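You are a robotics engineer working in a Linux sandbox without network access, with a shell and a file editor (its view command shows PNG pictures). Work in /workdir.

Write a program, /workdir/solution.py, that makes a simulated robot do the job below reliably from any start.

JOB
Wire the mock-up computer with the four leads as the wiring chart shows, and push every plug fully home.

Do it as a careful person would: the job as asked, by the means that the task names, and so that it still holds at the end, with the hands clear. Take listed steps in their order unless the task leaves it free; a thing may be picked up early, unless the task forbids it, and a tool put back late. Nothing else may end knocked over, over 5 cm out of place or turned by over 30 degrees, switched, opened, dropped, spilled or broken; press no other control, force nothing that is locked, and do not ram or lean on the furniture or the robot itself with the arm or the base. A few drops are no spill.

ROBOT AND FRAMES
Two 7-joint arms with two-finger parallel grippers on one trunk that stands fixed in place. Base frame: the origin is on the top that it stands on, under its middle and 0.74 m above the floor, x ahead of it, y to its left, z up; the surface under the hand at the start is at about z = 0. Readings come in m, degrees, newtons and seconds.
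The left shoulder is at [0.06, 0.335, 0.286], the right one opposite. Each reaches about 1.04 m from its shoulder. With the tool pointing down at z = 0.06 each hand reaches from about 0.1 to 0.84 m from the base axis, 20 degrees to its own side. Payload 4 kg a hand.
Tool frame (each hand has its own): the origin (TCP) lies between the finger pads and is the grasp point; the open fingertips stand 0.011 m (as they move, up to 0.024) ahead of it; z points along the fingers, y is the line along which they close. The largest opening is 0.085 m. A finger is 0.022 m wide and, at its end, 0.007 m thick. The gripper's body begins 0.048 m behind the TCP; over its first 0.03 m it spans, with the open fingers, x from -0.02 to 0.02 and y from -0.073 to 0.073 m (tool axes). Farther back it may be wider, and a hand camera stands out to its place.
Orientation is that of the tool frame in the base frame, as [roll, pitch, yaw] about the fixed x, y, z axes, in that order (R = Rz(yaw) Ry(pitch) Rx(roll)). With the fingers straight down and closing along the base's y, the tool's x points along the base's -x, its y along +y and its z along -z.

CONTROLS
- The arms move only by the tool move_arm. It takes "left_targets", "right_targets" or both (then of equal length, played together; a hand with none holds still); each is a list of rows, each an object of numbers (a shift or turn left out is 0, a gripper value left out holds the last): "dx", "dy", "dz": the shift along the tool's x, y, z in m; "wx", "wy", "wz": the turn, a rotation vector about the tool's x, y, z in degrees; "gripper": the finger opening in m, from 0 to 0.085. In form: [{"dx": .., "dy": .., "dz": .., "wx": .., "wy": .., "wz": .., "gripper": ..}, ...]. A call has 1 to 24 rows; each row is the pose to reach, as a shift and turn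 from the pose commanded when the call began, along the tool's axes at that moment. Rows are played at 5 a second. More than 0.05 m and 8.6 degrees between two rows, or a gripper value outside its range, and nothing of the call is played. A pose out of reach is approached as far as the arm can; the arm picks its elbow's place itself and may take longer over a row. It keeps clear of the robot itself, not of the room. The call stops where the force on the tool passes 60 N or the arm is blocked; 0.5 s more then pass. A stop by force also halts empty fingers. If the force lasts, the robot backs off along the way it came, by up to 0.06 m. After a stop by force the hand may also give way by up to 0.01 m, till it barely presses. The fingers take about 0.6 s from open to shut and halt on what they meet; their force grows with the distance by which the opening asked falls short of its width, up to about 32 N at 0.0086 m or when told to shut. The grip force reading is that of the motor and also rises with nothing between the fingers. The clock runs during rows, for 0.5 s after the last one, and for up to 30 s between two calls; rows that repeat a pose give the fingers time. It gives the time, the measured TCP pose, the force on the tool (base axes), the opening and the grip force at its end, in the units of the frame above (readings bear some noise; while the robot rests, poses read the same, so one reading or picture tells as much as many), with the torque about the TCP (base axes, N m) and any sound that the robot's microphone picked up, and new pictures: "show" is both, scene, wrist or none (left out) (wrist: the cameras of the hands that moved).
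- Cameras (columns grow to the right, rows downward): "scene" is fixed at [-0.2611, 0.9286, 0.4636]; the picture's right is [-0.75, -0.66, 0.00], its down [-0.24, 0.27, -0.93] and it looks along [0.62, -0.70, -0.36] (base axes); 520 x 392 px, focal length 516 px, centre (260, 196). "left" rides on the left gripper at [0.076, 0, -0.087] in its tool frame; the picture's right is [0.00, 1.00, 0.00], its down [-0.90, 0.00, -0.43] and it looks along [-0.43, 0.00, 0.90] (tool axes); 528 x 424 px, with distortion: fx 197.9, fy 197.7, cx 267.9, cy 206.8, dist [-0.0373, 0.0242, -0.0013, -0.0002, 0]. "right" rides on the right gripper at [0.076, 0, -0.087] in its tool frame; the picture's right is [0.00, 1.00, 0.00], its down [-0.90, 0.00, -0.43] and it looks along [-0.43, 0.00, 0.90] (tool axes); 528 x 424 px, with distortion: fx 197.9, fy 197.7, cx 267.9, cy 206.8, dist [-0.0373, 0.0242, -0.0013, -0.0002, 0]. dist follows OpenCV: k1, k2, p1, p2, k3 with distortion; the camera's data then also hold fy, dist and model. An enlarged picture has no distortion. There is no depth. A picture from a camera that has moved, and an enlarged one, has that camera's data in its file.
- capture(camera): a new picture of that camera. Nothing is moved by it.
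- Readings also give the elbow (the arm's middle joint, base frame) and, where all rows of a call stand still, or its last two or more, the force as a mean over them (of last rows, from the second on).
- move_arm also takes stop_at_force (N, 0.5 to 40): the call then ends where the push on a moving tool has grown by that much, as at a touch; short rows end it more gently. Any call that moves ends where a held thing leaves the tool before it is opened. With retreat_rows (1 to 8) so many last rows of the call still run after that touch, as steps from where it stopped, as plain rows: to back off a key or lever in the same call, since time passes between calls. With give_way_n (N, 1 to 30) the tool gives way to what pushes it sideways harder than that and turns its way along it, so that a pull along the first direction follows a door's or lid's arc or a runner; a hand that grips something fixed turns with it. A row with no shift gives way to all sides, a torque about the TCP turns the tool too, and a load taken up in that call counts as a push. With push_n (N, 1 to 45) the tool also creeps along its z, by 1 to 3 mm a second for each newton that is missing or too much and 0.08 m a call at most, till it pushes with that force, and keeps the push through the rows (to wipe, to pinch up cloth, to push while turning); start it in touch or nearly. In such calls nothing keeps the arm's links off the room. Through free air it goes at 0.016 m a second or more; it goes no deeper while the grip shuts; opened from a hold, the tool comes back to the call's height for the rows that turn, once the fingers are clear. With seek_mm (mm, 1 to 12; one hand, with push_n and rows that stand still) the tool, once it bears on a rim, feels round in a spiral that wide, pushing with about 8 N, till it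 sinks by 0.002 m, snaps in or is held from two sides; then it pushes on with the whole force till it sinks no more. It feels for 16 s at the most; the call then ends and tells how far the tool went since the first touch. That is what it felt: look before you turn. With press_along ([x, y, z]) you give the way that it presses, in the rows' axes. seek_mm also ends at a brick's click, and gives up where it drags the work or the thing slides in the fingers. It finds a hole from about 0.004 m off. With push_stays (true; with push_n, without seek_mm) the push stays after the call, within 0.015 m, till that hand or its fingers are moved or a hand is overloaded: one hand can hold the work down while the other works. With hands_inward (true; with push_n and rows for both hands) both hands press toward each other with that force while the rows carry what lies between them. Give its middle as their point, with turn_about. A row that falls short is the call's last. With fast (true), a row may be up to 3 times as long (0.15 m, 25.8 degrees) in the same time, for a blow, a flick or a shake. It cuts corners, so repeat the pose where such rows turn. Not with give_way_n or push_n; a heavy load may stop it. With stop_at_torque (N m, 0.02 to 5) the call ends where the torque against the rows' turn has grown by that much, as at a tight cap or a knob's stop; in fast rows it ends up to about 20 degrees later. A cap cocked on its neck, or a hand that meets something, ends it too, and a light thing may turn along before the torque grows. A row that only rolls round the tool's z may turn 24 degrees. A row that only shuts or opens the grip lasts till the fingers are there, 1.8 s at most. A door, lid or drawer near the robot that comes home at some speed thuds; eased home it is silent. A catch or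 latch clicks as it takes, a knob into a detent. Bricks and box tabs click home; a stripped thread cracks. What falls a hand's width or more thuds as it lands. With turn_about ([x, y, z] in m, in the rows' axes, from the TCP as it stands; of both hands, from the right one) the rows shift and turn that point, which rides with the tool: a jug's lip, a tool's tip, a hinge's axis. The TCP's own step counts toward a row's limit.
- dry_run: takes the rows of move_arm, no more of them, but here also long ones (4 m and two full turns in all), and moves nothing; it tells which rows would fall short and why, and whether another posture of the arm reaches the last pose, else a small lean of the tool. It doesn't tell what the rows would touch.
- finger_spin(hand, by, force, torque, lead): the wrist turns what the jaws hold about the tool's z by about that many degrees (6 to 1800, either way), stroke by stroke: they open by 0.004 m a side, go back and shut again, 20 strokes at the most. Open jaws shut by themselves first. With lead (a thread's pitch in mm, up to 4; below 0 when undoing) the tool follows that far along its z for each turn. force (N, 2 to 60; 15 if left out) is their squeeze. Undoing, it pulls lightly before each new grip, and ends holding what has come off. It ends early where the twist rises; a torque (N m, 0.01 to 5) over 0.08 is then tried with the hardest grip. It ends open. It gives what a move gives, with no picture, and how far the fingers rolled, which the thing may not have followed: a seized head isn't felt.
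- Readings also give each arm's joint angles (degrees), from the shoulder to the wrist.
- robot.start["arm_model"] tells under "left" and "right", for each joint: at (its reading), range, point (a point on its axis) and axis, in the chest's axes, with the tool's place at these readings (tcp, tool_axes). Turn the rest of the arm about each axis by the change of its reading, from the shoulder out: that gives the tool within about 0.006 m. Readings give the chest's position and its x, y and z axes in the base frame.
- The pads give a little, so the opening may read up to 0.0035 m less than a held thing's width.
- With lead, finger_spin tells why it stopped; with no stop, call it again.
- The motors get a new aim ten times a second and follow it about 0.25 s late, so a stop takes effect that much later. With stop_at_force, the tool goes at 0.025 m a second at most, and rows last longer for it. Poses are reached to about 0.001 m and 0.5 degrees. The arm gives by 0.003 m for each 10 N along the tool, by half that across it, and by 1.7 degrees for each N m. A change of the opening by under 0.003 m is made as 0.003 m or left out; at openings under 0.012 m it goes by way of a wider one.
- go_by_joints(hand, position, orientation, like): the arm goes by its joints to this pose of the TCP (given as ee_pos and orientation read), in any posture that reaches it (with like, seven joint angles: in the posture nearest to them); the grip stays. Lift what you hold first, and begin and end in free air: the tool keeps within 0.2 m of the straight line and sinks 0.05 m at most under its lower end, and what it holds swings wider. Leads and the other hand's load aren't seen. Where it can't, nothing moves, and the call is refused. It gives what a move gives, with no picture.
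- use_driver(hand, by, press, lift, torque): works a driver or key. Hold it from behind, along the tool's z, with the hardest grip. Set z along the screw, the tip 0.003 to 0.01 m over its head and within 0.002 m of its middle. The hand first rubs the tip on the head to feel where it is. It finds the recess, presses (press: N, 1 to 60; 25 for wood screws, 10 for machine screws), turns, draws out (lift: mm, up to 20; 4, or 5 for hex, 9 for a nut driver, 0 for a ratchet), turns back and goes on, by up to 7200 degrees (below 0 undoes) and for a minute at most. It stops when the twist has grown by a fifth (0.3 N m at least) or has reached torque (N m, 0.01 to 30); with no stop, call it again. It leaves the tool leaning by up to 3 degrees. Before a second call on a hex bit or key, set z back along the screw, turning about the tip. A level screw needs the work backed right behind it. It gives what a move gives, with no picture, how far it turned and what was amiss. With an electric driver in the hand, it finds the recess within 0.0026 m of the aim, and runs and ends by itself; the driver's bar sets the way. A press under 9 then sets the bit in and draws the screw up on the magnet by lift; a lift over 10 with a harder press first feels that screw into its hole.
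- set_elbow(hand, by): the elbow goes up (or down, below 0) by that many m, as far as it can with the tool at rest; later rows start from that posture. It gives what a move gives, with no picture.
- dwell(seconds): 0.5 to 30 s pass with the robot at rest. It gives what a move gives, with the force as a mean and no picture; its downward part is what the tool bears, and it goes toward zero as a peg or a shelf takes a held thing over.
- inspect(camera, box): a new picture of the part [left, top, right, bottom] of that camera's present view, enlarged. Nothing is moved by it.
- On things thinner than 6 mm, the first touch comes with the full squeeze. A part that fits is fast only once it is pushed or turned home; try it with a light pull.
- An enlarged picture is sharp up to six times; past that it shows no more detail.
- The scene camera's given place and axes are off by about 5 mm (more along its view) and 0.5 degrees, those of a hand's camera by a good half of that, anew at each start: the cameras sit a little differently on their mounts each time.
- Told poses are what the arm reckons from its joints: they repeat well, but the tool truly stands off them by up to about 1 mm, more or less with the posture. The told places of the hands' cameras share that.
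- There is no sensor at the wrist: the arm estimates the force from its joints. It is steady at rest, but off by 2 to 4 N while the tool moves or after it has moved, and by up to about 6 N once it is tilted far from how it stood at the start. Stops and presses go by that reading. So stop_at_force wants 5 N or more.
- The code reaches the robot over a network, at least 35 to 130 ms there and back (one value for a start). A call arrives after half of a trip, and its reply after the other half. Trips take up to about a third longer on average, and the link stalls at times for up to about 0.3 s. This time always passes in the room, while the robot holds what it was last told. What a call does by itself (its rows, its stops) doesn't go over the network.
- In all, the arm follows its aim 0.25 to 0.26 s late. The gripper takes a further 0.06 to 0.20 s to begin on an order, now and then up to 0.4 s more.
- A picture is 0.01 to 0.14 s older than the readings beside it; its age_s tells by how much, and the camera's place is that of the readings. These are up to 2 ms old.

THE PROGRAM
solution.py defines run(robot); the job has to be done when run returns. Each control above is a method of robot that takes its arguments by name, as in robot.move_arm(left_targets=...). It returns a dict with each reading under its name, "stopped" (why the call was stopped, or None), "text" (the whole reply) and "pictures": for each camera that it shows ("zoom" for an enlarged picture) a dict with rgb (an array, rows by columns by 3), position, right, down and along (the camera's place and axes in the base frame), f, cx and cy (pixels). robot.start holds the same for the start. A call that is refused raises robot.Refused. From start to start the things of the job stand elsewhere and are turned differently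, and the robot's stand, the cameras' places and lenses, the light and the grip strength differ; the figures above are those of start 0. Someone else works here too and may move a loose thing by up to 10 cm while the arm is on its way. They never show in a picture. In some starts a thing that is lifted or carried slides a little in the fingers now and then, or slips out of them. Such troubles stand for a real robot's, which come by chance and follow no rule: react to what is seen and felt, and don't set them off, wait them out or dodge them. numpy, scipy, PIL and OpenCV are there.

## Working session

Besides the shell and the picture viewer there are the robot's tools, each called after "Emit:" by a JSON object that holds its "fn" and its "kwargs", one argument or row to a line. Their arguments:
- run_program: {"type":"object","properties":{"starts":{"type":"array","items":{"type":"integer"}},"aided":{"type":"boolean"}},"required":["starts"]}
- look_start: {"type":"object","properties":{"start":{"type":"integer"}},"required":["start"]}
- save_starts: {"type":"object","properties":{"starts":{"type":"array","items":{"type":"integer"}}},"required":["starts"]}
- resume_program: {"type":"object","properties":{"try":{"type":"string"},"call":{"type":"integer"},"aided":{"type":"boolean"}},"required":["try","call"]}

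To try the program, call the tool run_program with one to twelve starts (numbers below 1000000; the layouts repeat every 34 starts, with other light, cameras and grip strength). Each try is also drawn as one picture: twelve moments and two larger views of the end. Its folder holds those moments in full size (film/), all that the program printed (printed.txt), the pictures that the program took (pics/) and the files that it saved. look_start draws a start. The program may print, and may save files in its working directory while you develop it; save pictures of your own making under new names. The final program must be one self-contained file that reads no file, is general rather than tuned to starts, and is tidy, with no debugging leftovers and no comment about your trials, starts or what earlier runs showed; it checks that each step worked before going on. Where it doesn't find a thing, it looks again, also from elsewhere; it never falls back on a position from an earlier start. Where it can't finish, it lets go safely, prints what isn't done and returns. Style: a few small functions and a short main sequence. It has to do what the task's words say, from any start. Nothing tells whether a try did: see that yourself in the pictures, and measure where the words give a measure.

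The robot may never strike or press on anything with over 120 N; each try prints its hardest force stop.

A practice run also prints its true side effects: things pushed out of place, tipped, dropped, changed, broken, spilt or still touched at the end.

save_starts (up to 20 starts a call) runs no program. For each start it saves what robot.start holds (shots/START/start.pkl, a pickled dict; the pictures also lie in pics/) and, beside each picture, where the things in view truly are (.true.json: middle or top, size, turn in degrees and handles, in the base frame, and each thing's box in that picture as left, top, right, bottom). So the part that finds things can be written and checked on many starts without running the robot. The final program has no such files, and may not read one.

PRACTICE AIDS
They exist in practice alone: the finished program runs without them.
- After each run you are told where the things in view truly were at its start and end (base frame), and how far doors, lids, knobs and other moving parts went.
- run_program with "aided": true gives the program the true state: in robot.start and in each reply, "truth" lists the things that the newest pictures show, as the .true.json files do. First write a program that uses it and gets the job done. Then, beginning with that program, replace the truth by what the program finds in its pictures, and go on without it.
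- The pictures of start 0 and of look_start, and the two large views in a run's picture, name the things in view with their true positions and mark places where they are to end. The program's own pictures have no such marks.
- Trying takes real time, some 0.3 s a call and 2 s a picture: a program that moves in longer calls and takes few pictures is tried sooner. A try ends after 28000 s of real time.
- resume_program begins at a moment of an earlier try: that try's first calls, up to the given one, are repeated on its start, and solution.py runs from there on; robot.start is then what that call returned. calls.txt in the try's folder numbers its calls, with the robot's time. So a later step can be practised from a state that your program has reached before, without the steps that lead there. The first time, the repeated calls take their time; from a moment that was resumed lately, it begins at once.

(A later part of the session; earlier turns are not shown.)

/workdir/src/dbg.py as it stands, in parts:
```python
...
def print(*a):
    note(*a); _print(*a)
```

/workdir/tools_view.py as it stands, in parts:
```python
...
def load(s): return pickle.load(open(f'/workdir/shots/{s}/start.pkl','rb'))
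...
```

Emit:
{"fn": "run_program", "kwargs": {
  "starts": [12,24,25],
  "aided": true
}}

```text
start 12: the program ran to its end; ended at 563 s after 371 calls; force stops 0; side effects: none; picture: runs/013_start12/film.png
truly, at the start (base frame, m): yellow video lead middle [0.257, 0.226, 0.003]; yellow video plug middle [0.358, 0.261, 0.006], turned -88.0 degrees; yellow video plug middle [0.36, 0.197, 0.006], turned -88.0 degrees; red power lead middle [0.268, 0.136, 0.003]; red power plug middle [0.373, 0.157, 0.006], turned -96.0 degrees; red power plug middle [0.365, 0.093, 0.006], turned -96.0 degrees; green audio lead middle [0.164, 0.091, 0.003]; green audio plug middle [0.273, 0.091, 0.006], turned -103.0 degrees; green audio plug middle [0.254, 0.031, 0.006], turned -108.0 degrees; blue usb lead middle [0.167, -0.138, 0.003]; blue usb plug middle [0.264, -0.094, 0.005], turned -83.0 degrees; blue usb plug middle [0.272, -0.158, 0.005], turned -83.0 degrees; wiring chart middle [0.598, 0.035, 0.255], turned -90.0 degrees; green key switch middle [0.255, -0.318, 0.019], turned -90.0 degrees; yellow keycap middle [0.36, -0.34, 0.016], turned -90.0 degrees; red keycap middle [0.31, -0.34, 0.016], turned -90.0 degrees
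truly, at the end (base frame, m): yellow video lead middle [0.315, -0.026, 0.018]; yellow video plug middle [0.404, 0.067, 0.034], turned -90.0 degrees; yellow video plug middle [0.405, -0.121, 0.034], turned -90.0 degrees; red power lead middle [0.309, 0.211, 0.018]; red power plug middle [0.405, 0.28, 0.034], turned -90.0 degrees; red power plug middle [0.405, 0.143, 0.034], turned -90.0 degrees; green audio lead middle [0.325, -0.125, 0.017]; green audio plug middle [0.407, -0.009, 0.034], turned -90.0 degrees; green audio plug middle [0.407, -0.241, 0.034], turned -90.0 degrees; blue usb lead middle [0.306, 0.159, 0.018]; blue usb plug middle [0.405, 0.213, 0.034], turned -90.0 degrees; blue usb plug middle [0.405, 0.105, 0.033], turned -90.0 degrees; wiring chart middle [0.598, 0.035, 0.255], turned -90.0 degrees; keypad case middle [0.305, -0.52, 0.027], turned -90.0 degrees; yellow key switch middle [0.255, -0.399, 0.019], turned -90.0 degrees; teal kit board middle [0.305, -0.52, 0.008], turned -90.0 degrees
All eight plugs are home.

start 24: the program ran to its end; ended at 638 s after 413 calls; force stops 0; side effects: none; picture: runs/013_start24/film.png
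truly, at the start (base frame, m): yellow video lead middle [0.193, 0.147, 0.003]; yellow video plug middle [0.254, 0.234, 0.006], turned -53.0 degrees; yellow video plug middle [0.293, 0.183, 0.006], turned -53.0 degrees; red power lead middle [0.268, 0.132, 0.004]; red power plug middle [0.362, 0.192, 0.006], turned -88.0 degrees; red power plug middle [0.365, 0.129, 0.006], turned -88.0 degrees; green audio lead middle [0.226, 0.008, 0.003]; green audio plug middle [0.331, 0.039, 0.006], turned -91.0 degrees; green audio plug middle [0.33, -0.025, 0.006], turned -91.0 degrees; blue usb lead middle [0.2, -0.155, 0.003]; blue usb plug middle [0.286, -0.091, 0.005], turned -71.0 degrees; blue usb plug middle [0.307, -0.152, 0.005], turned -71.0 degrees; wiring chart middle [0.598, 0.035, 0.255], turned -90.0 degrees; green key switch middle [0.255, -0.318, 0.019], turned -90.0 degrees; yellow keycap middle [0.36, -0.34, 0.016], turned -90.0 degrees; red keycap middle [0.31, -0.34, 0.016], turned -90.0 degrees
truly, at the end (base frame, m): yellow video lead middle [0.311, -0.024, 0.012]; yellow video plug middle [0.405, 0.067, 0.033], turned -90.0 degrees; yellow video plug middle [0.398, -0.118, 0.028], turned -96.0 degrees; red power lead middle [0.311, 0.197, 0.019]; red power plug middle [0.405, 0.28, 0.034], turned -90.0 degrees; red power plug middle [0.405, 0.143, 0.034], turned -90.0 degrees; green audio lead middle [0.325, -0.124, 0.017]; green audio plug middle [0.407, -0.009, 0.034], turned -90.0 degrees; green audio plug middle [0.407, -0.241, 0.034], turned -91.0 degrees; blue usb lead middle [0.306, 0.159, 0.02]; blue usb plug middle [0.405, 0.213, 0.034], turned -90.0 degrees; blue usb plug middle [0.405, 0.105, 0.034], turned -90.0 degrees; wiring chart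 middle [0.598, 0.035, 0.255], turned -90.0 degrees; keypad case middle [0.305, -0.52, 0.027], turned -90.0 degrees; yellow key switch middle [0.255, -0.399, 0.019], turned -90.0 degrees; teal kit board middle [0.305, -0.52, 0.008], turned -90.0 degrees
Trying again: the yellow plug did not get to COMPUTER VIDEO.
All eight plugs are home.

start 25: the program ran to its end; ended at 2066 s after 1027 calls; force stops 0; side effects: none; picture: runs/013_start25/film.png
truly, at the start (base frame, m): yellow video lead middle [0.192, 0.348, 0.003]; yellow video plug middle [0.278, 0.411, 0.006], turned -71.0 degrees; yellow video plug middle [0.299, 0.351, 0.006], turned -71.0 degrees; red power lead middle [0.188, 0.244, 0.004]; red power plug middle [0.28, 0.3, 0.006], turned -77.0 degrees; red power plug middle [0.295, 0.237, 0.006], turned -77.0 degrees; green audio lead middle [0.119, 0.216, 0.003]; green audio plug middle [0.223, 0.249, 0.006], turned -90.0 degrees; green audio plug middle [0.223, 0.185, 0.006], turned -90.0 degrees; blue usb lead middle [0.195, -0.006, 0.003]; blue usb plug middle [0.28, 0.059, 0.005], turned -70.0 degrees; blue usb plug middle [0.302, -0.001, 0.005], turned -70.0 degrees; wiring chart middle [0.548, 0.185, 0.255], turned -90.0 degrees; yellow keycap middle [0.31, -0.19, 0.016], turned -90.0 degrees; red keycap middle [0.26, -0.19, 0.016], turned -90.0 degrees; green key switch middle [0.205, -0.168, 0.019], turned -90.0 degrees
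truly, at the end (base frame, m): yellow video lead middle [0.191, 0.356, 0.003]; yellow video plug middle [0.28, 0.416, 0.006], turned -74.0 degrees; yellow video plug middle [0.299, 0.351, 0.006], turned -72.0 degrees; red power lead middle [0.25, 0.158, 0.005]; red power plug middle [0.269, 0.275, 0.006], turned -32.0 degrees; red power plug middle [0.349, 0.203, 0.006], turned -38.0 degrees; green audio lead middle [0.232, -0.027, 0.01]; green audio plug middle [0.246, 0.121, 0.006], turned -12.0 degrees; green audio plug middle [0.357, -0.091, 0.034], turned -90.0 degrees; blue usb lead middle [0.129, -0.118, 0.003]; blue usb plug middle [0.196, -0.082, 0.005], turned -96.0 degrees; blue usb plug middle [0.249, -0.103, 0.005], turned -73.0 degrees; wiring chart middle [0.548, 0.185, 0.255], turned -90.0 degrees; keypad case middle [0.255, -0.37, 0.027], turned -90.0 degrees; teal kit board middle [0.255, -0.37, 0.008], turned -90.0 degrees; keypad leaflet middle [0.504, -0.37, 0.133], turned -90.0 degrees
Trying again: the hand did not get over the plug.
Trying again: the hand did not get over the plug.
Trying again: the hand did not get over the plug.
Trying again: the hand did not get over the plug.
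Trying again: the hand did not get over the plug.
Trying again: the hand did not get over the plug.
Trying again: the hand did not get over the plug.
Trying again: the hand did not get over the plug.
Not done: no plug is home in DRIVE DATA, MONITOR IN, COMPUTER VIDEO, COMPUTER USB, BATTERY OUT, COMPUTER POWER, COMPUTER SOUND.
```

```bash
cd /workdir && cut -c1-260 runs/013_start12/notes.txt
```

```text
socket DRIVE DATA [0. 0. 1.4] 0.92
socket MONITOR IN [-0. -0.3 0.4] 0.97
socket COMPUTER VIDEO [ 0. -1.7 -1. ] 0.94
socket COMPUTER USB [ 0. 0.2 -0.3] 0.96
socket BATTERY OUT [-0. -0.2 0.7] 0.96
socket COMPUTER POWER [ 0. 0. -0.4] 0.96
socket COMPUTER SOUND [-0. -0.1 -0.3] 0.97
socket SPEAKER IN [-0. -0.2 -0.2] 0.96
rig [0.421 0.037 0. ] [418.7 36.1 0. ] [ 0. 0. -0.031] [-0.3 -1.5 1.1] [-0.135 0.06 -0.133]
seen green [-0.17 -0.005] -20 0.99
seen green [-0.15 0.055] -10 0.93
seen yellow [-0.063 0.224] 0 1.0
seen yellow [-0.06 0.161] 0 0.98
seen red [-0.055 0.056] -10 0.97
seen red [-0.048 0.12 ] -10 0.95
seen blue [-0.148 -0.193] 10 0.93
seen blue [-0.157 -0.13 ] 10 0.93
== blue None call 27 t 55.2
close blue [277.4 -92.3 5.2] [-4.9 1.7 6.9] 0.86
grasp 2.0 0.017 False [263.1 -94. 27.7] [ 180. -1.7 -173.1]
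took 17.2 [-0.353 0.078 -0.658]
aside blue [-0.19 -0.13 0.005] 6.9597181973851185 0.06
seen green [-0.171 -0.005] -20 0.99
seen green [-0.15 0.055] -10 0.93
seen yellow [-0.064 0.224] 0 0.99
seen yellow [-0.06 0.161] 0 0.98
seen red [-0.055 0.056] -10 0.97
seen red [-0.048 0.12 ] -10 0.95
seen blue [-0.191 -0.13 ] 10 0.94
seen blue [-0.149 -0.194] 10 0.93
== blue None call 48 t 99.1
close blue [ 285.5 -155.4 5. ] [2.9 1.2 7.4] 0.91
grasp 2.0 0.017 False [ 271.1 -157.3 27.3] [-180. -1.2 -172.6]
took 16.8 [-0.184 -0.322 -0.19 ]
aside blue [-0.18 -0.21 0.005] 7.404131082250928 0.06
seen green [-0.17 -0.005] -20 0.99
seen green [-0.15 0.055] -10 0.93
seen yellow [-0.063 0.224] 0 1.0
seen yellow [-0.061 0.16 ] 0 0.98
seen red [-0.055 0.056] -10 0.96
seen red [-0.048 0.12 ] -10 0.96
seen blue [-0.186 -0.127] 20 0.94
seen blue [-0.181 -0.209] 10 0.92
== green SPEAKER IN call 69 t 143.2
close green [265. 27.4 5.3] [ 4.4 1.8 -17.1] 0.85
grasp 0.0 0.011 True [251.3 31.6 27.3] [180. -1.8 162.9]
took 11.2 [-0.498 -0.29 -0.036]
 firm [ 0.576 0.552 -0.501] [-0.045 0.048 0.182] 0.87
 slid [ 1.9 0.5 -1.5] [-0.1 -3.6 0.1] 0.94
aim (0, 0) [0. 0.1 0.4] 0.94
push True 0.7/3(0,0) 2.1/3(0,0) 2.9/5(0,0) 4.9/7(-1,-3) 7.4/7(0,-1) 8.1/9(0,0) 9.1/11(1,1) 9.5/13(1,1) 9.8/16(3,2) 13.9/14(3,0)
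home? SPEAKER IN [-0.541 -0.101 0.871] [-0.3 -1.9 -0.2] 0.65
seen green [-0.203 -0.084] 80 0.97
seen yellow [-0.06 0.161] 0 0.99
seen yellow [-0.063 0.224] 0 0.98
seen red [-0.054 0.056] -10 0.96
seen red [-0.047 0.12 ] -10 0.95
seen blue [-0.181 -0.209] 10 0.91
seen blue [-0.186 -0.128] 20 0.9
== green COMPUTER SOUND call 108 t 208.2
close green [218.9 -33.8 6.2] [-4. 5.4 80. ] 0.94
grasp 0.0 0.011 True [216.6 -46.5 29. ] [-180. -5.4 -100. ]
took 11.2 [-0.499 0.188 0.451]
 firm [-0.833 0.491 -0.283] [-0.077 0.16 0.227] 0.94
 slid [-0.409 0.466 -0.64 ] [-0.1 -1. 0.2] 0.94
aim (0, 0) [0. 0. 0.4] 0.95
push True 0.3/1(0,0) 2.3/3(0,0) 3.7/6(0,1) 6.8/6(0,0) 7.1/7(0,0) 7.9/11(1,2) 8.8/15(1,2) 9.0/18(1,2) 9.7/18(0,-1) 13.8/17(2,2)
home? COMPUTER SOUND [-0.52 -0.359 0.753] [-0.179 -0.667 0.318] 0.94
seen yellow [-0.061 0.161] 0 0.99
seen yellow [-0.063 0.225] 0 0.99
seen red [-0.055 0.057] -10 0.96
seen red [-0.048 0.12 ] -10 0.95
seen blue [-0.186 -0.128] 20 0.94
seen blue [-0.181 -0.209] 10 0.92
== yellow MONITOR IN call 146 t 263.4
close yellow [373.5 198.1 5.8] [4.1 0.9 2.2] 0.9
grasp 0.0 0.021 True [358.9 197.5 27.5] [-180. -0.9 -177.8]
took 21.2 [ 0.134 0.295 -0.194]
 firm [ 1.3 0.4 -0.1] [ 0.067 -0.258 -0.236] 0.95
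 slid [ 1.5 0.4 -0.2] [ 0.093 -0.602 -0.23 ] 0.95
aim (0, 0) [0. 0.2 0.4] 0.93
push True 0.3/2(0,0) 1.8/5(0,0) 2.9/6(1,1) 2.9/9(2,1) 4.1/12(1,1) 4.9/16(3,1) 5.2/17(2,1) 9.7/15(0,0)
home? MONITOR IN [-0.374 -0.134 0.04 ] [-0.018 0.932 0.088] 0.97
seen yellow [-0.104 0.122] 80 0.99
seen red [-0.048 0.115] 10 0.95
seen red [-0.055 0.056] -10 0.94
seen blue [-0.186 -0.128] 20 0.93
seen blue [-0.181 -0.209] 10 0.92
== yellow COMPUTER VIDEO call 183 t 315.8
close yellow [319.1 173.4 6.7] [ 0.1 3.8 78.8] 0.93
grasp 0.38 0.021 True [316.5 159.9 31.8] [-180. -7.8 -101.2]
took 21.2 [-0.026 -0.742 -0.302]
 firm [-0.31 0.536 -0.562] [-0.3 1. 0.7] 0.93
 slid [-0.199 0.518 -0.683] [-0.485 0.786 0.633] 0.93
aim (0, 0) [0. 0.2 0.5] 0.92
push True 0.8/3(0,0) 2.2/6(-1,2) 2.8/9(0,1) 3.8/11(0,2) 4.4/14(0,2) 5.3/18(1,2) 8.8/13(-1,0)
home? COMPUTER VIDEO [-0.612 0.062 0.936] [-1.1 -1.2 -0.1] 0.96
seen red [-0.056 0.056] -10 0.93
seen red [-0.048 0.115] 0 0.91
seen blue [-0.186 -0.128] 20 0.94
seen blue [-0.181 -0.209] 10 0.92
== red BATTERY OUT call 218 t 366.9
close red [385.7 153.2 6.3] [-0.9 1.4 4.6] 0.93
grasp 0.0 0.012 True [371.2 152.1 27.6] [-180. -1.4 -175.4]
took 12.0 [-0.116 -0.117 0.203]
 firm [0.542 0.458 0.041] [-0.078 -0.364 -0.049] 0.94
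 slid [ 0.733 0.45 -0.108] [-0.185 -0.858 -0.064] 0.94
aim (0, 0) [0. 0.3 0.5] 0.95
push True 0.4/3(0,0) 1.7/5(0,0) 2.3/8(-3,2) 3.9/11(-1,0) 4.8/13(-1,4) 5.3/17(-1,4) 9.3/13(-1,0)
home? BATTERY OUT [-0.188 -0.013 0.413] [-0.505 0.435 0.444] 0.97
seen red [-0.052 0.06 ] -40 0.94
seen blue [-0.187 -0.128] 20 0.93
seen blue [-0.181 -0.209] 10 0.92
== red COMPUTER POWER call 254 t 413.4
close red [379. 89. 6.6] [ -0.3 0.5 -37.1] 0.91
grasp 0.0 0.012 True [367.2 97.9 27.7] [180. -0.5 142.9]
took 12.0 [ 0.267 -0.323 0.025]
 firm [ 0.351 0.616 -0.19 ] [-0.001 0.642 -0.202] 0.94
 slid [ 0.257 0.609 -0.124] [-0.017 0.918 -0.211] 0.94
aim (0, 0) [0. 0.1 0.4] 0.95
push True 0.2/4(0,0) 1.8/7(1,2) 3.2/8(1,2) 3.8/12(0,2) 4.2/15(0,2) 8.7/10(0,-1)
home? COMPUTER POWER [-0.109 0.133 0.737] [-0.109 -0.301 0.268] 0.95
seen blue [-0.186 -0.128] 20 0.93
seen blue [-0.181 -0.21 ] 10 0.92
== blue DRIVE DATA call 288 t 458.2
close blue [247.7 -87.3 5.7] [-8.2 0.7 17.2] 0.86
grasp 0.0 0.017 True [233.6 -91.6 27.9] [-180. -0.7 -162.8]
took 16.8 [ 0.098 0.334 -0.362]
 firm [ 0.141 0.37 -0.347] [0.136 0.661 0.193] 0.91
 slid [ 0.442 0.371 -0.63 ] [0.299 0.098 0.207] 0.92
aim (0, 0) [0. 0. 0.5] 0.93
push True 0.5/1(0,0) 1.8/5(0,0) 2.8/8(1,0) 3.7/10(0,0) 4.7/15(0,1) 5.4/17(0,3) 9.2/15(-2,2)
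home? DRIVE DATA [-0.119 0.116 0.247] [-0.1 1.1 0.3] 0.97
seen blue [-0.246 0.029] -100 0.91
== blue COMPUTER USB call 324 t 504.1
close blue [169.8 52.9 6.1] [ -1.4 0.4 -103.9] 0.89
grasp 0.0 0.017 True [173.4 67.3 28.2] [180. -0.4 76.1]
took 17.2 [ 0.017 -0.453 -0.024]
 firm [-1.5 0.5 -0.8] [ 0.2 1.5 -0.2] 0.92
 slid [-1. 0.5 -1.4] [ 0.374 0.484 -0.127] 0.93
aim (0, 0) [0. 0. 0.8] 0.93
push True 0.6/4(0,0) 1.5/7(1,-2) 2.2/9(0,1) 3.7/11(1,1) 4.2/15(1,2) 8.7/13(0,1)
home? COMPUTER USB [-0.513 -0.149 0.581] [-0.426 0.547 -0.035] 0.87
home? SPEAKER IN [-0.162 -0.089 0.727] [-0.4 -1.1 -0.5] 0.65
home? MONITOR IN [-0.654 -0.321 0.187] [-0.041 0.485 -0.464] 0.97
home? COMPUTER SOUND [-0.521 -0.146 0.931] [-0.1 -1. 0.4] 0.93
home? COMPUTER VIDEO [-0.904 0.158 0.827] [-0.9 -1.3 -0.2] 0.95
home? COMPUTER USB [-0.537 -0.295 0.601] [-0.538 0.173 -0.037] 0.88
home? COMPUTER POWER [-0.383 0.069 0.655] [-0.032 -0.174 0.18 ] 0.97
home? DRIVE DATA [-0.068 0.268 0.383] [-0. 1.1 0.2] 0.96
home? BATTERY OUT [-0.338 -0.021 0.197] [-0.572 0.765 0.394] 0.97
All eight plugs are home.
```

View /workdir/runs/013_start12/film.png

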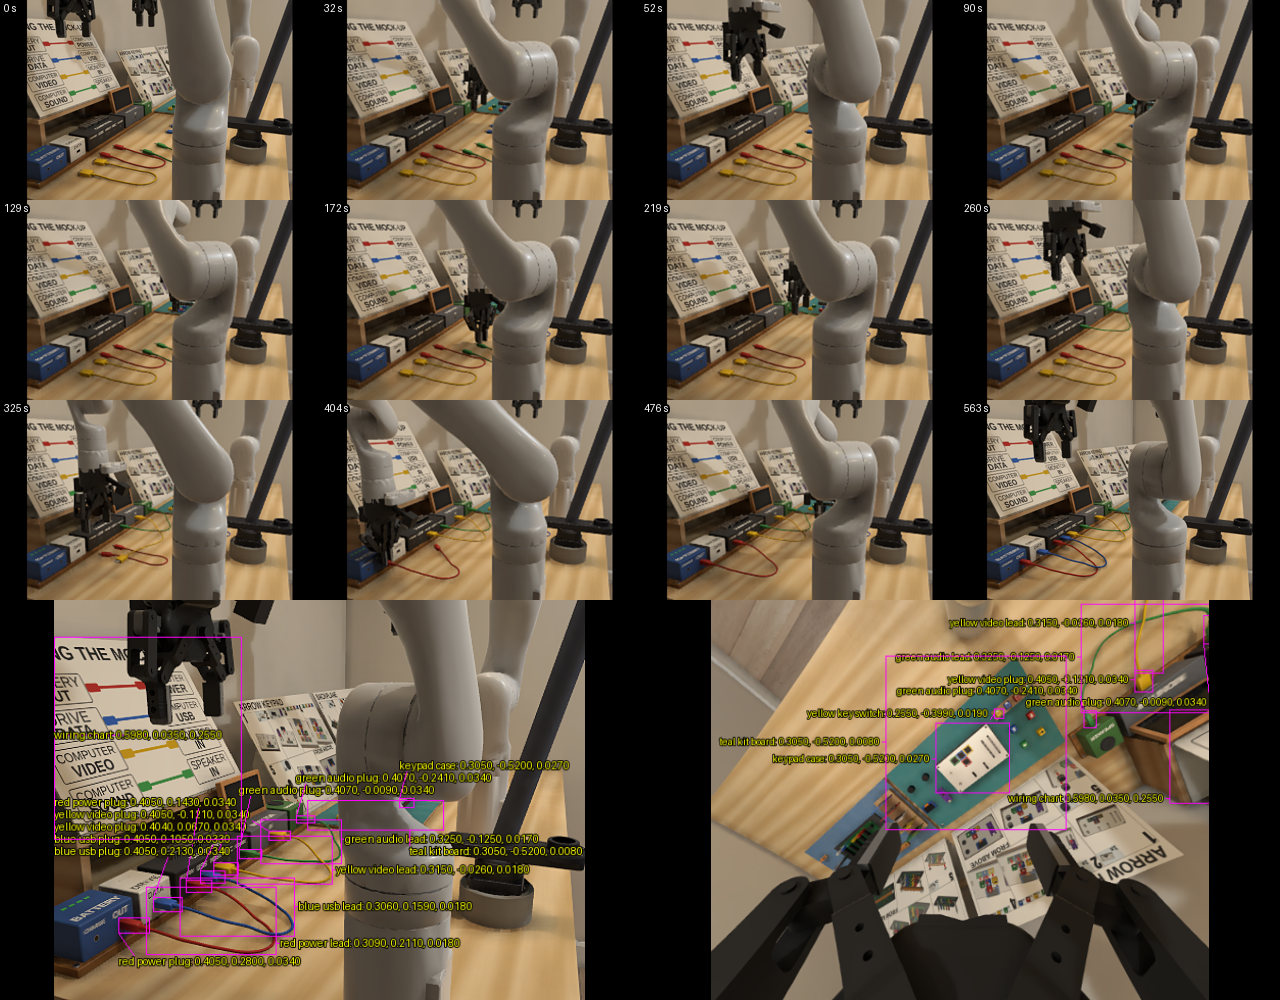

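```bash
cd /workdir && ls -la --time-style=full-iso runs/013_start*/ | cut -c1-150; cut -c1-260 runs/013_start24/notes.txt | grep -v "seen\|socket"
```

```text
runs/013_start12/:
total 25624
drwxr-xr-x  4 agent agent     4096 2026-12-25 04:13:07.632826386 +0000 .
drwxr-xr-x 23 agent agent     4096 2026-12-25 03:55:34.168826386 +0000 ..
-rw-r--r--  1 agent agent     7545 1970-01-01 00:00:00.000000000 +0000 calls.txt
drwxr-xr-x  2 agent agent     4096 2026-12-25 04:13:07.532826386 +0000 film
-rw-r--r--  1 agent agent  1556127 1970-01-01 00:00:00.000000000 +0000 film.png
-rw-r--r--  1 agent agent 24592236 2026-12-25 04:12:42.716826386 +0000 log.pkl
-rw-r--r--  1 agent agent     6945 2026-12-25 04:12:42.720595652 +0000 notes.txt
drwxr-xr-x  2 agent agent    12288 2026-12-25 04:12:40.085033135 +0000 pics
-rw-r--r--  1 agent agent       26 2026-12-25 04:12:42.689621017 +0000 printed.txt
-rw-r--r--  1 agent agent    42202 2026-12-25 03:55:34.178251592 +0000 solution.py

runs/013_start24/:
total 33720
drwxr-xr-x  4 agent agent     4096 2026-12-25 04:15:11.672826386 +0000 .
drwxr-xr-x 23 agent agent     4096 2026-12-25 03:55:34.168826386 +0000 ..
-rw-r--r--  1 agent agent     8417 1970-01-01 00:00:00.000000000 +0000 calls.txt
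drwxr-xr-x  2 agent agent     4096 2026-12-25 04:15:11.580826386 +0000 film
-rw-r--r--  1 agent agent  1618560 1970-01-01 00:00:00.000000000 +0000 film.png
-rw-r--r--  1 agent agent 32809686 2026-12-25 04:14:48.572826386 +0000 log.pkl
-rw-r--r--  1 agent agent     7816 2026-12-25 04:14:48.577775282 +0000 notes.txt
drwxr-xr-x  2 agent agent    12288 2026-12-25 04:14:45.947234152 +0000 pics
-rw-r--r--  1 agent agent       87 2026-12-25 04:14:48.534832517 +0000 printed.txt
-rw-r--r--  1 agent agent    42202 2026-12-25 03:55:33.719805243 +0000 solution.py

runs/013_start25/:
total 63284
drwxr-xr-x  4 agent agent     4096 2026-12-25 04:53:42.788826386 +0000 .
drwxr-xr-x 23 agent agent     4096 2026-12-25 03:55:34.168826386 +0000 ..
-rw-r--r--  1 agent agent    21700 1970-01-01 00:00:00.000000000 +0000 calls.txt
drwxr-xr-x  2 agent agent     4096 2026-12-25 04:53:42.496826386 +0000 film
-rw-r--r--  1 agent agent  1495675 1970-01-01 00:00:00.000000000 +0000 film.png
-rw-r--r--  1 agent agent 63171459 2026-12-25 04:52:34.844826386 +0000 log.pkl
-rw-r--r--  1 agent agent    23559 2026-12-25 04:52:34.848826386 +0000 notes.txt
drwxr-xr-x  2 agent agent    20480 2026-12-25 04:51:55.212590270 +0000 pics
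-rw-r--r--  1 agent agent      528 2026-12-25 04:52:34.716826386 +0000 printed.txt
-rw-r--r--  1 agent agent    42202 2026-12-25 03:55:33.481008584 +0000 solution.py
rig [0.422 0.033 0. ] [419.7 36.9 0. ] [0. 0. 0.052] [ 1.1 -0.9 2.1] [-0.128 -0.1 -0.014]
== blue None call 27 t 53.1
close blue [300.3 -86. 3.7] [-5.4 0.5 19.1] 0.89
grasp 2.0 0.017 False [286.3 -90.8 25.8] [-180. -0.5 -160.9]
took 16.7 [-0.132 -0.793 -0.517]
aside blue [-0.19 -0.13 0.005] 19.04576258676369 0.06
== blue None call 48 t 97.5
close blue [ 321.6 -146.5 4.2] [-8.2 0.7 19. ] 0.85
grasp 2.0 0.017 False [ 307.7 -151.3 26.4] [-180. -0.7 -161. ]
took 16.7 [0.335 0.275 0.004]
aside blue [-0.18 -0.21 0.005] 18.97015979265993 0.06
== green SPEAKER IN call 69 t 142.1
close green [343.3 -24.4 4.2] [-3.3 1.4 -0.8] 0.82
grasp 0.0 0.011 True [328.8 -24.2 26. ] [-180. -1.4 179.2]
took 10.8 [ 0.151 -0.194 0.012]
 firm [-0.325 0.821 -0.184] [0.013 0.121 0.115] 0.94
 slid [ 0.048 0.82 -0.5 ] [ 0.009 -0.885 0.13 ] 0.94
aim (0, 0) [-0. 0.2 -0.7] 0.96
push True 1.1/2(0,0) 2.7/4(0,0) 4.4/6(-1,-1) 7.5/5(0,0) 7.8/6(0,-1) 8.6/9(2,0) 9.5/11(3,1) 10.0/14(3,0) 10.3/16(2,1) 14.4/14(0,0)
home? SPEAKER IN [0.223 0.072 0.651] [-0.4 -2.3 -0.1] 0.65
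== green COMPUTER SOUND call 108 t 202.7
close green [309.8 -11.5 4.2] [-1.4 1.3 49.6] 0.94
grasp 0.0 0.011 True [300.4 -22.5 26. ] [ 180. -1.3 -130.4]
took 11.2 [ 0.245 -0.168 0.359]
 firm [-0.243 0.565 -0.124] [-0.053 0.001 0.134] 0.94
 slid [ 0.147 0.54 -0.456] [-0.2 -1. 0.1] 0.94
aim (0, 0) [ 0. -0.1 -0.5] 0.95
push True 0.8/0(0,0) 3.0/2(0,0) 4.9/6(0,-1) 5.6/7(-1,0) 8.5/7(1,-1) 9.0/9(1,-1) 9.8/12(1,0) 10.6/15(1,0) 14.7/13(1,0)
home? COMPUTER SOUND [ 0.229 -0.239 -0.215] [-0.5 1.3 0.1] 0.95
== yellow MONITOR IN call 145 t 255.6
close yellow [305.2 192.2 4.5] [-2.5 1.4 36.9] 0.91
grasp 3.38 0.021 True [293.4 183.3 29.1] [ 180. -5.4 -143.1]
took 21.3 [0.349 0.26 0.245]
 firm [0. 1.1 0.2] [ 0. -1.6 0.3] 0.95
 slid [0.3 1.1 0. ] [ 0. -3.3 0.4] 0.95
aim (0, 0) [-0. 0.2 -0.3] 0.93
push True 0.6/0(0,0) 2.0/4(0,0) 2.4/7(1,-1) 2.7/11(2,0) 4.2/11(1,-2) 4.8/13(1,0) 5.1/15(0,0) 9.5/15(1,-1)
home? MONITOR IN [ 0.249 -0.174 -0.666] [-0.287 0.77 0.035] 0.97
== yellow COMPUTER VIDEO call 182 t 312.1
close yellow [207.6 144.4 4. ] [ -0.4 3.2 103.3] 0.84
grasp 3.96 0.021 False [211.5 127.9 29.8] [180. -4.8 103.3]
took 21.3 [-0.674 -0.171 -0.367]
aside yellow [-0.21 0.01 0.006] 30 0.06
== yellow COMPUTER VIDEO call 204 t 356.0
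close yellow [ 420.5 -120.4 33.2] [-3.3 -0.5 -0.1] 0.9
grasp 0.0 0.021 True [ 405.3 -120.4 54.5] [180. 0.5 179.9]
took 20.7 [ 0.424 0.142 -0.129]
[call 216 stopped: stopped in row 4 (left hand): the held thing left the tool; the commanded pose is now the ]
[call 216 ['heard: pop']]
Trying again: the yellow plug did not get to COMPUTER VIDEO.
== yellow COMPUTER VIDEO call 222 t 389.9
close yellow [223.4 73.3 5.6] [-2.7 -0.5 80.3] 0.87
grasp 0.16 0.021 True [220.2 55. 28.2] [-180. 8.5 -99.7]
took 20.7 [ 0.529 -0.319 0.294]
 firm [-0.256 0.644 -0.071] [-0. 1.1 0.3] 0.95
 slid [-0.57 0.646 0.154] [-0.1 1.6 0.2] 0.95
aim (0, 0) [ 0. 0. -0.3] 0.89
push True 1.1/-1(0,0) 1.7/3(0,0) 2.5/6(-1,-2) 3.0/10(0,0) 4.1/12(1,1) 5.0/17(1,3) 5.9/18(1,0) 9.1/18(-2,1)
home? COMPUTER VIDEO [-0.185 -0.239 -0.176] [ 0.1 -1.9 0.2] 0.95
== red BATTERY OUT call 258 t 440.4
close red [376.6 193.6 4.1] [-1.8 0.8 7.8] 0.91
grasp 0.0 0.012 True [362. 191.6 25.3] [ 180. -0.8 -172.2]
took 12.0 [-0.634 0.169 -0.451]
 firm [-1.1 0.5 0.4] [ 0.126 -0.531 0.01 ] 0.91
 slid [-1.7 0.5 1. ] [ 0.263 0.869 -0.022] 0.91
aim (0, 0) [-0. 0.2 -0.4] 0.93
push True 0.6/3(0,0) 2.0/4(0,0) 3.0/7(-2,-1) 4.1/9(-1,-1) 5.0/12(-2,0) 5.7/15(-1,1) 10.0/12(-1,1)
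home? BATTERY OUT [ 0.301 -0.027 -0.436] [-0.4 1.7 0.1] 0.97
== red COMPUTER POWER call 294 t 486.5
close red [384. 127.8 4.7] [ 0.7 0.1 -38. ] 0.9
grasp 0.0 0.012 True [372.2 137. 25.8] [180. -0.1 142. ]
took 12.0 [ 0.16 0.516 -0.033]
 firm [-0.03 0.506 0.383] [-0. -1.3 -0. ] 0.94
 slid [0.301 0.456 0.167] [ 0. -2.4 -0.1] 0.94
aim (0, 0) [-0. 0.1 -0.2] 0.92
push True 0.1/2(0,0) 1.0/4(0,0) 2.7/8(-3,-2) 3.8/10(-1,2) 4.4/14(0,2) 5.3/18(-2,1) 9.4/15(0,1)
home? COMPUTER POWER [ 0.213 -0.242 -0.094] [-0.065 0.74 0.066] 0.97
== blue DRIVE DATA call 329 t 533.2
close blue [ 259.6 -137.5 3.9] [-3.3 0.4 -0.7] 0.87
grasp 0.0 0.017 True [ 244.8 -137.4 26. ] [180. -0.4 179.3]
took 17.3 [-0. 0. 1.5]
 firm [ 0.107 0.649 -0.107] [ 0.056 -0.216 0.509] 0.91
 slid [ 0.8 0.641 -0.72 ] [ 0.2 -1.9 0.6] 0.89
aim (0, 0) [ 0. 0. -0.2] 0.93
push True 1.0/1(0,0) 2.6/3(0,0) 3.6/6(-2,-1) 4.5/9(-2,0) 5.2/11(-1,1) 6.2/14(-1,3) 10.2/11(0,-2)
home? DRIVE DATA [ 0.354 -0.34 -0.817] [-0.2 3.5 0.1] 0.95
== blue COMPUTER USB call 365 t 578.1
close blue [182.5 35.9 4. ] [ 4.1 0.7 -101.1] 0.88
grasp 0.0 0.017 True [185.4 50.3 26.2] [180. -0.7 78.9]
took 16.7 [-0.016 0.568 -0.065]
 firm [ 1. 0.6 -0.2] [ 0.161 -0.054 -0.214] 0.89
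 slid [ 1.5 0.6 -0.6] [ 0.3 -1.3 -0.2] 0.88
aim (0, 0) [-0. 0.1 -0.1] 0.9
push True 0.7/3(0,0) 2.3/5(-2,-1) 3.1/7(-1,0) 4.3/9(1,0) 4.9/13(0,1) 5.7/15(0,1) 9.7/13(0,1)
home? COMPUTER USB [ 0.082 -0.082 -0.38 ] [-0.9 1.7 -0.1] 0.9
home? SPEAKER IN [-0.184 -0.127 0.551] [-0.2 -1.6 -0.4] 0.65
home? MONITOR IN [-1.8 0.2 0.4] [ 3.6 -2.1 -6.4] 0.41
home? COMPUTER SOUND [ 0.005 0.052 -0.225] [-0.5 1.2 0.2] 0.94
home? COMPUTER VIDEO [-0.303 -0.177 -0.234] [-0.2 -1.9 0.2] 0.92
home? COMPUTER USB [ 0.352 -0.207 -0.303] [-0.9 1.7 -0.1] 0.9
home? COMPUTER POWER [ 0.133 0.019 -0.335] [-0.1 1.2 -0.1] 0.96
home? DRIVE DATA [ 0.314 -0.245 -0.726] [-0.2 2.9 0.4] 0.94
home? BATTERY OUT [ 0.276 -0.185 -0.472] [-0.3 1.8 0.1] 0.97
All eight plugs are home.
```

```bash
cd /workdir && cut -c1-200 runs/013_start25/notes.txt | grep -v "seen\|socket" | head -90
```

```text
rig [0.374 0.189 0. ] [369.8 185.7 0. ] [0. 0. 0.097] [ 0.4 -2.4 2. ] [-0.108 0.157 -0.063]
== blue None call 27 t 53.1
close blue [294.1 63.5 4.5] [-3.9 0.6 20.1] 0.89
grasp 2.0 0.017 False [280.3 58.5 26.6] [ 180. -0.6 -159.9]
took 16.8 [ 0.257 -0.674 0.135]
aside blue [-0.16 -0.25 0.005] 20.052485222967032 0.06
== blue None call 48 t 98.3
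close blue [291.4 -6.1 5.1] [ 1.8 0.9 44.5] 0.9
grasp 2.0 0.017 False [280.9 -16.4 27.3] [-180. -0.9 -135.5]
took 16.8 [-0.281 0.262 -0.118]
aside blue [-0.13 -0.29 0.005] 30.0 0.06
== blue None call 69 t 144.5
close blue [246.1 -5.3 4.4] [-7.1 0.6 25.3] 0.89
grasp 2.0 0.017 False [232.7 -11.6 26.6] [-180. -0.6 -154.7]
took 17.1 [-0.843 0.575 0.059]
aside blue [-0.17 -0.25 0.005] 25.194183477239633 0.06
== green SPEAKER IN call 90 t 187.9
close green [236.2 184.5 4.3] [-1.7 0.9 0.4] 0.85
grasp 0.24 0.011 True [220.4 184.4 27.8] [ 180. -12.9 -179.6]
took 10.7 [-0.736 0.996 -0.142]
 firm [-0.6 -1. 0. ] [-0.078 -0.452 -0.068] 0.94
 slid [-0.5 -1. -0. ] [-0.2 -1.5 -0.1] 0.94
aim (0, 0) [ 0. -0.2 -0.3] 0.87
push True 0.7/-1(0,0) 3.0/1(0,0) 3.9/2(0,0) 7.5/2(0,0) 8.4/3(0,0) 8.8/6(2,0) 9.3/10(1,1) 10.1/11(1,0) 14.2/9(-1,0)
home? SPEAKER IN [ 0.009 -0.221 0.65 ] [-0.6 -1.1 0. ] 0.65
== green COMPUTER SOUND call 128 t 244.0
close green [196.3 183.5 4.3] [-3.2 1. 70.2] 0.85
grasp 6.36 0.004 False [180.7 127.4 27.5] [-180. 8. -99.5]
took 3.2 [ 0.354 0.387 -0.09 ]
aside green [-0.12 -0.07 0.006] 70.13045608979986 0.004
== green COMPUTER SOUND call 149 t 286.4
close green [248.9 132.2 5.1] [-4.3 1.4 77.7] 0.8
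grasp 6.28 0.004 False [236.7 78.4 27.1] [-180. -4. -104.1]
Trying again: the hand did not get over the plug.
== green COMPUTER SOUND call 162 t 314.1
close green [249.1 132.3 4.5] [-1.8 0.9 77.9] 0.83
grasp 6.2 0.004 False [236.7 78.2 25. ] [-180. 0. -103.9]
Trying again: the hand did not get over the plug.
== green COMPUTER SOUND call 175 t 340.8
close green [249.1 132.2 4.8] [-1.9 0.6 78.2] 0.83
grasp 6.2 0.004 False [236.8 78.1 25.3] [-180. 0. -104.8]
Trying again: the hand did not get over the plug.
== green COMPUTER SOUND call 188 t 369.5
close green [249.2 132.3 4.5] [-3.2 0.6 78. ] 0.82
grasp 6.2 0.004 False [236.9 78.1 25.3] [-180. 0. -104.5]
Trying again: the hand did not get over the plug.
== green None call 201 t 396.6
close green [249. 132.1 5.4] [-3.5 0.3 78.2] 0.85
grasp 6.2 0.004 False [236.8 77.9 25.9] [-180. 0. -104.2]
Trying again: the hand did not get over the plug.
== green None call 214 t 425.9
close green [249. 132.2 5.1] [-2.8 0.3 78.2] 0.84
grasp 6.2 0.004 False [236.7 78.2 25.8] [-180. 0. -104.4]
Trying again: the hand did not get over the plug.
== green None call 227 t 452.0
close green [249.1 132.3 4.7] [-3.7 0.8 78. ] 0.84
grasp 6.2 0.004 False [236.7 78.3 25.4] [-180. 0. -104.8]
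Trying again: the hand did not get over the plug.
== green None call 240 t 481.0
close green [249.2 132.5 4.7] [-2.5 0.7 78.1] 0.8
grasp 6.2 0.004 False [237. 78.4 25. ] [-180. 0. -103.9]
Trying again: the hand did not get over the plug.
== yellow None call 253 t 510.2
close yellow [291.9 415.6 4.8] [-3.4 0.1 18.5] 0.94
grasp 2.16 0.021 False [277. 410.6 27.6] [-180. -8.1 -161.5]
took 20.9 [ 0.044 -0.258 0.223]
aside yellow [-0.09 0.23 0.006] 18.416733387028977 0.06
== yellow None call 274 t 548.7
close yellow [294.3 419.5 5.3] [-4.7 0.2 17.9] 0.91
grasp 2.16 0.021 False [279.4 414.7 28.1] [ 180. -8.2 -162.1]
took 20.9 [-0.562 -0.821 0.301]
aside yellow [-0.09 0.23 0.006] 17.784043401638886 0.06
== yellow None call 295 t 587.6
close yellow [294.7 419.4 4.6] [-3.9 0.2 16.6] 0.93
grasp 2.16 0.021 False [279.7 414.9 27.5] [-180. -8.2 -163.4]
took 20.9 [-0.497 0.102 -0.158]
aside yellow [-0.09 0.23 0.006] 16.483001495217984 0.06
== yellow None call 316 t 626.4
close yellow [294. 418.7 4.8] [-3.3 0.2 16.1] 0.94
grasp 2.16 0.021 False [278.9 414.4 27.6] [ 180. -8.2 -163.9]
took 20.9 [-0.027 -0.155 -0.237]
aside yellow [-0.09 0.23 0.006] 15.995621485042887 0.06
== yellow None call 337 t 665.4
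close yellow [294.6 418.7 5.1] [-4.8 0.6 15.7] 0.9
grasp 2.16 0.021 False [279.6 414.5 28. ] [-180. -8.6 -164.3]
took 20.9 [-0.448 -0.23 -0.041]
aside yellow [-0.09 0.23 0.006] 15.623710052145135 0.06
== red BATTERY OUT call 358 t 704.2
close red [272.7 284.5 5.5] [-2.3 1.3 66.1] 0.96
grasp 2.48 0.012 False [267.2 272. 29.2] [-180. -25.3 -113.9]
```

```bash
cd /workdir && python - <<'E'
import pickle
s=pickle.load(open('shots/25/start.pkl','rb'))
m=s['arm_model']['left']
for k,v in m.items(): print(k,v)
E
sed -n 145,165p runs/013_start25/calls.txt; sed -n 250,275p runs/013_start25/calls.txt; ls
```

```text
at [4.17, 9.95, 29.53, 94.27, -5.02, 77.06, -153.95]
range [[-175.0, 175.0], [-126.0, 126.0], [-175.0, 175.0], [2.0, 145.0], [-175.0, 175.0], [-117.0, 117.0], [-175.0, 175.0]]
point [[0.06, 0.33, -0.1283], [0.0604, 0.3354, 0.0], [0.0971, 0.3391, 0.2073], [0.1361, 0.3307, 0.4139], [0.3212, 0.4143, 0.3669], [0.414, 0.4596, 0.3432], [0.4142, 0.4595, 0.1758]]
axis [[0.0, 0.0, -1.0], [0.0727, 0.9974, 0.0], [0.1723, -0.0126, 0.985], [-0.4209, 0.9031, 0.0852], [0.8753, 0.429, -0.2232], [-0.4402, 0.8979, 0.0], [0.0007, 0.0003, -1.0]]
slides [False, False, False, False, False, False, False]
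tcp [0.4142, 0.4596, 0.0337]
tool_axes [[-1.0, -0.0011, -0.0007], [-0.0011, 1.0, 0.0003], [0.0007, 0.0003, -1.0]]
145 278.2 s move_arm
146 282.0 s move_arm
147 282.0 s inspect
148 286.4 s move_arm
149 286.4 s inspect
150 297.6 s move_arm
151 297.6 s inspect
152 299.4 s move_arm
153 299.4 s inspect
154 300.8 s move_arm
155 300.9 s inspect
156 306.6 s move_arm
157 308.1 s move_arm
158 309.1 s move_arm
159 311.2 s move_arm
160 311.3 s inspect
161 314.1 s move_arm
162 314.1 s inspect
163 325.4 s move_arm
164 325.4 s inspect
165 326.8 s move_arm
250 507.0 s move_arm
251 507.1 s inspect
252 510.2 s move_arm
253 510.2 s inspect
254 522.7 s move_arm
255 522.7 s inspect
256 524.5 s move_arm
257 524.5 s inspect
258 526.1 s move_arm
259 526.1 s inspect
260 530.4 s move_arm
261 531.7 s move_arm
262 532.6 s move_arm
263 534.0 s move_arm
264 535.5 s move_arm
265 537.1 s move_arm
266 538.0 s move_arm
267 539.2 s move_arm
268 540.5 s move_arm
269 542.1 s move_arm
270 543.6 s move_arm
271 545.6 s move_arm
272 545.6 s inspect
273 548.7 s move_arm
274 548.8 s inspect
275 561.3 s move_arm
build.sh
colstat.py
e1.py
e2.py
geo.py
hand.py
kin.py
lg.py
m12.pkl
pics
probe_lib.py
runs
shots
solution.py
src
start0
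t1.py
t10.py
t2.py
t3.py
t4.py
t5.py
t6.py
t7.py
t8.py
t9.py
tools_view.py
tr.py
v
vis.py
```

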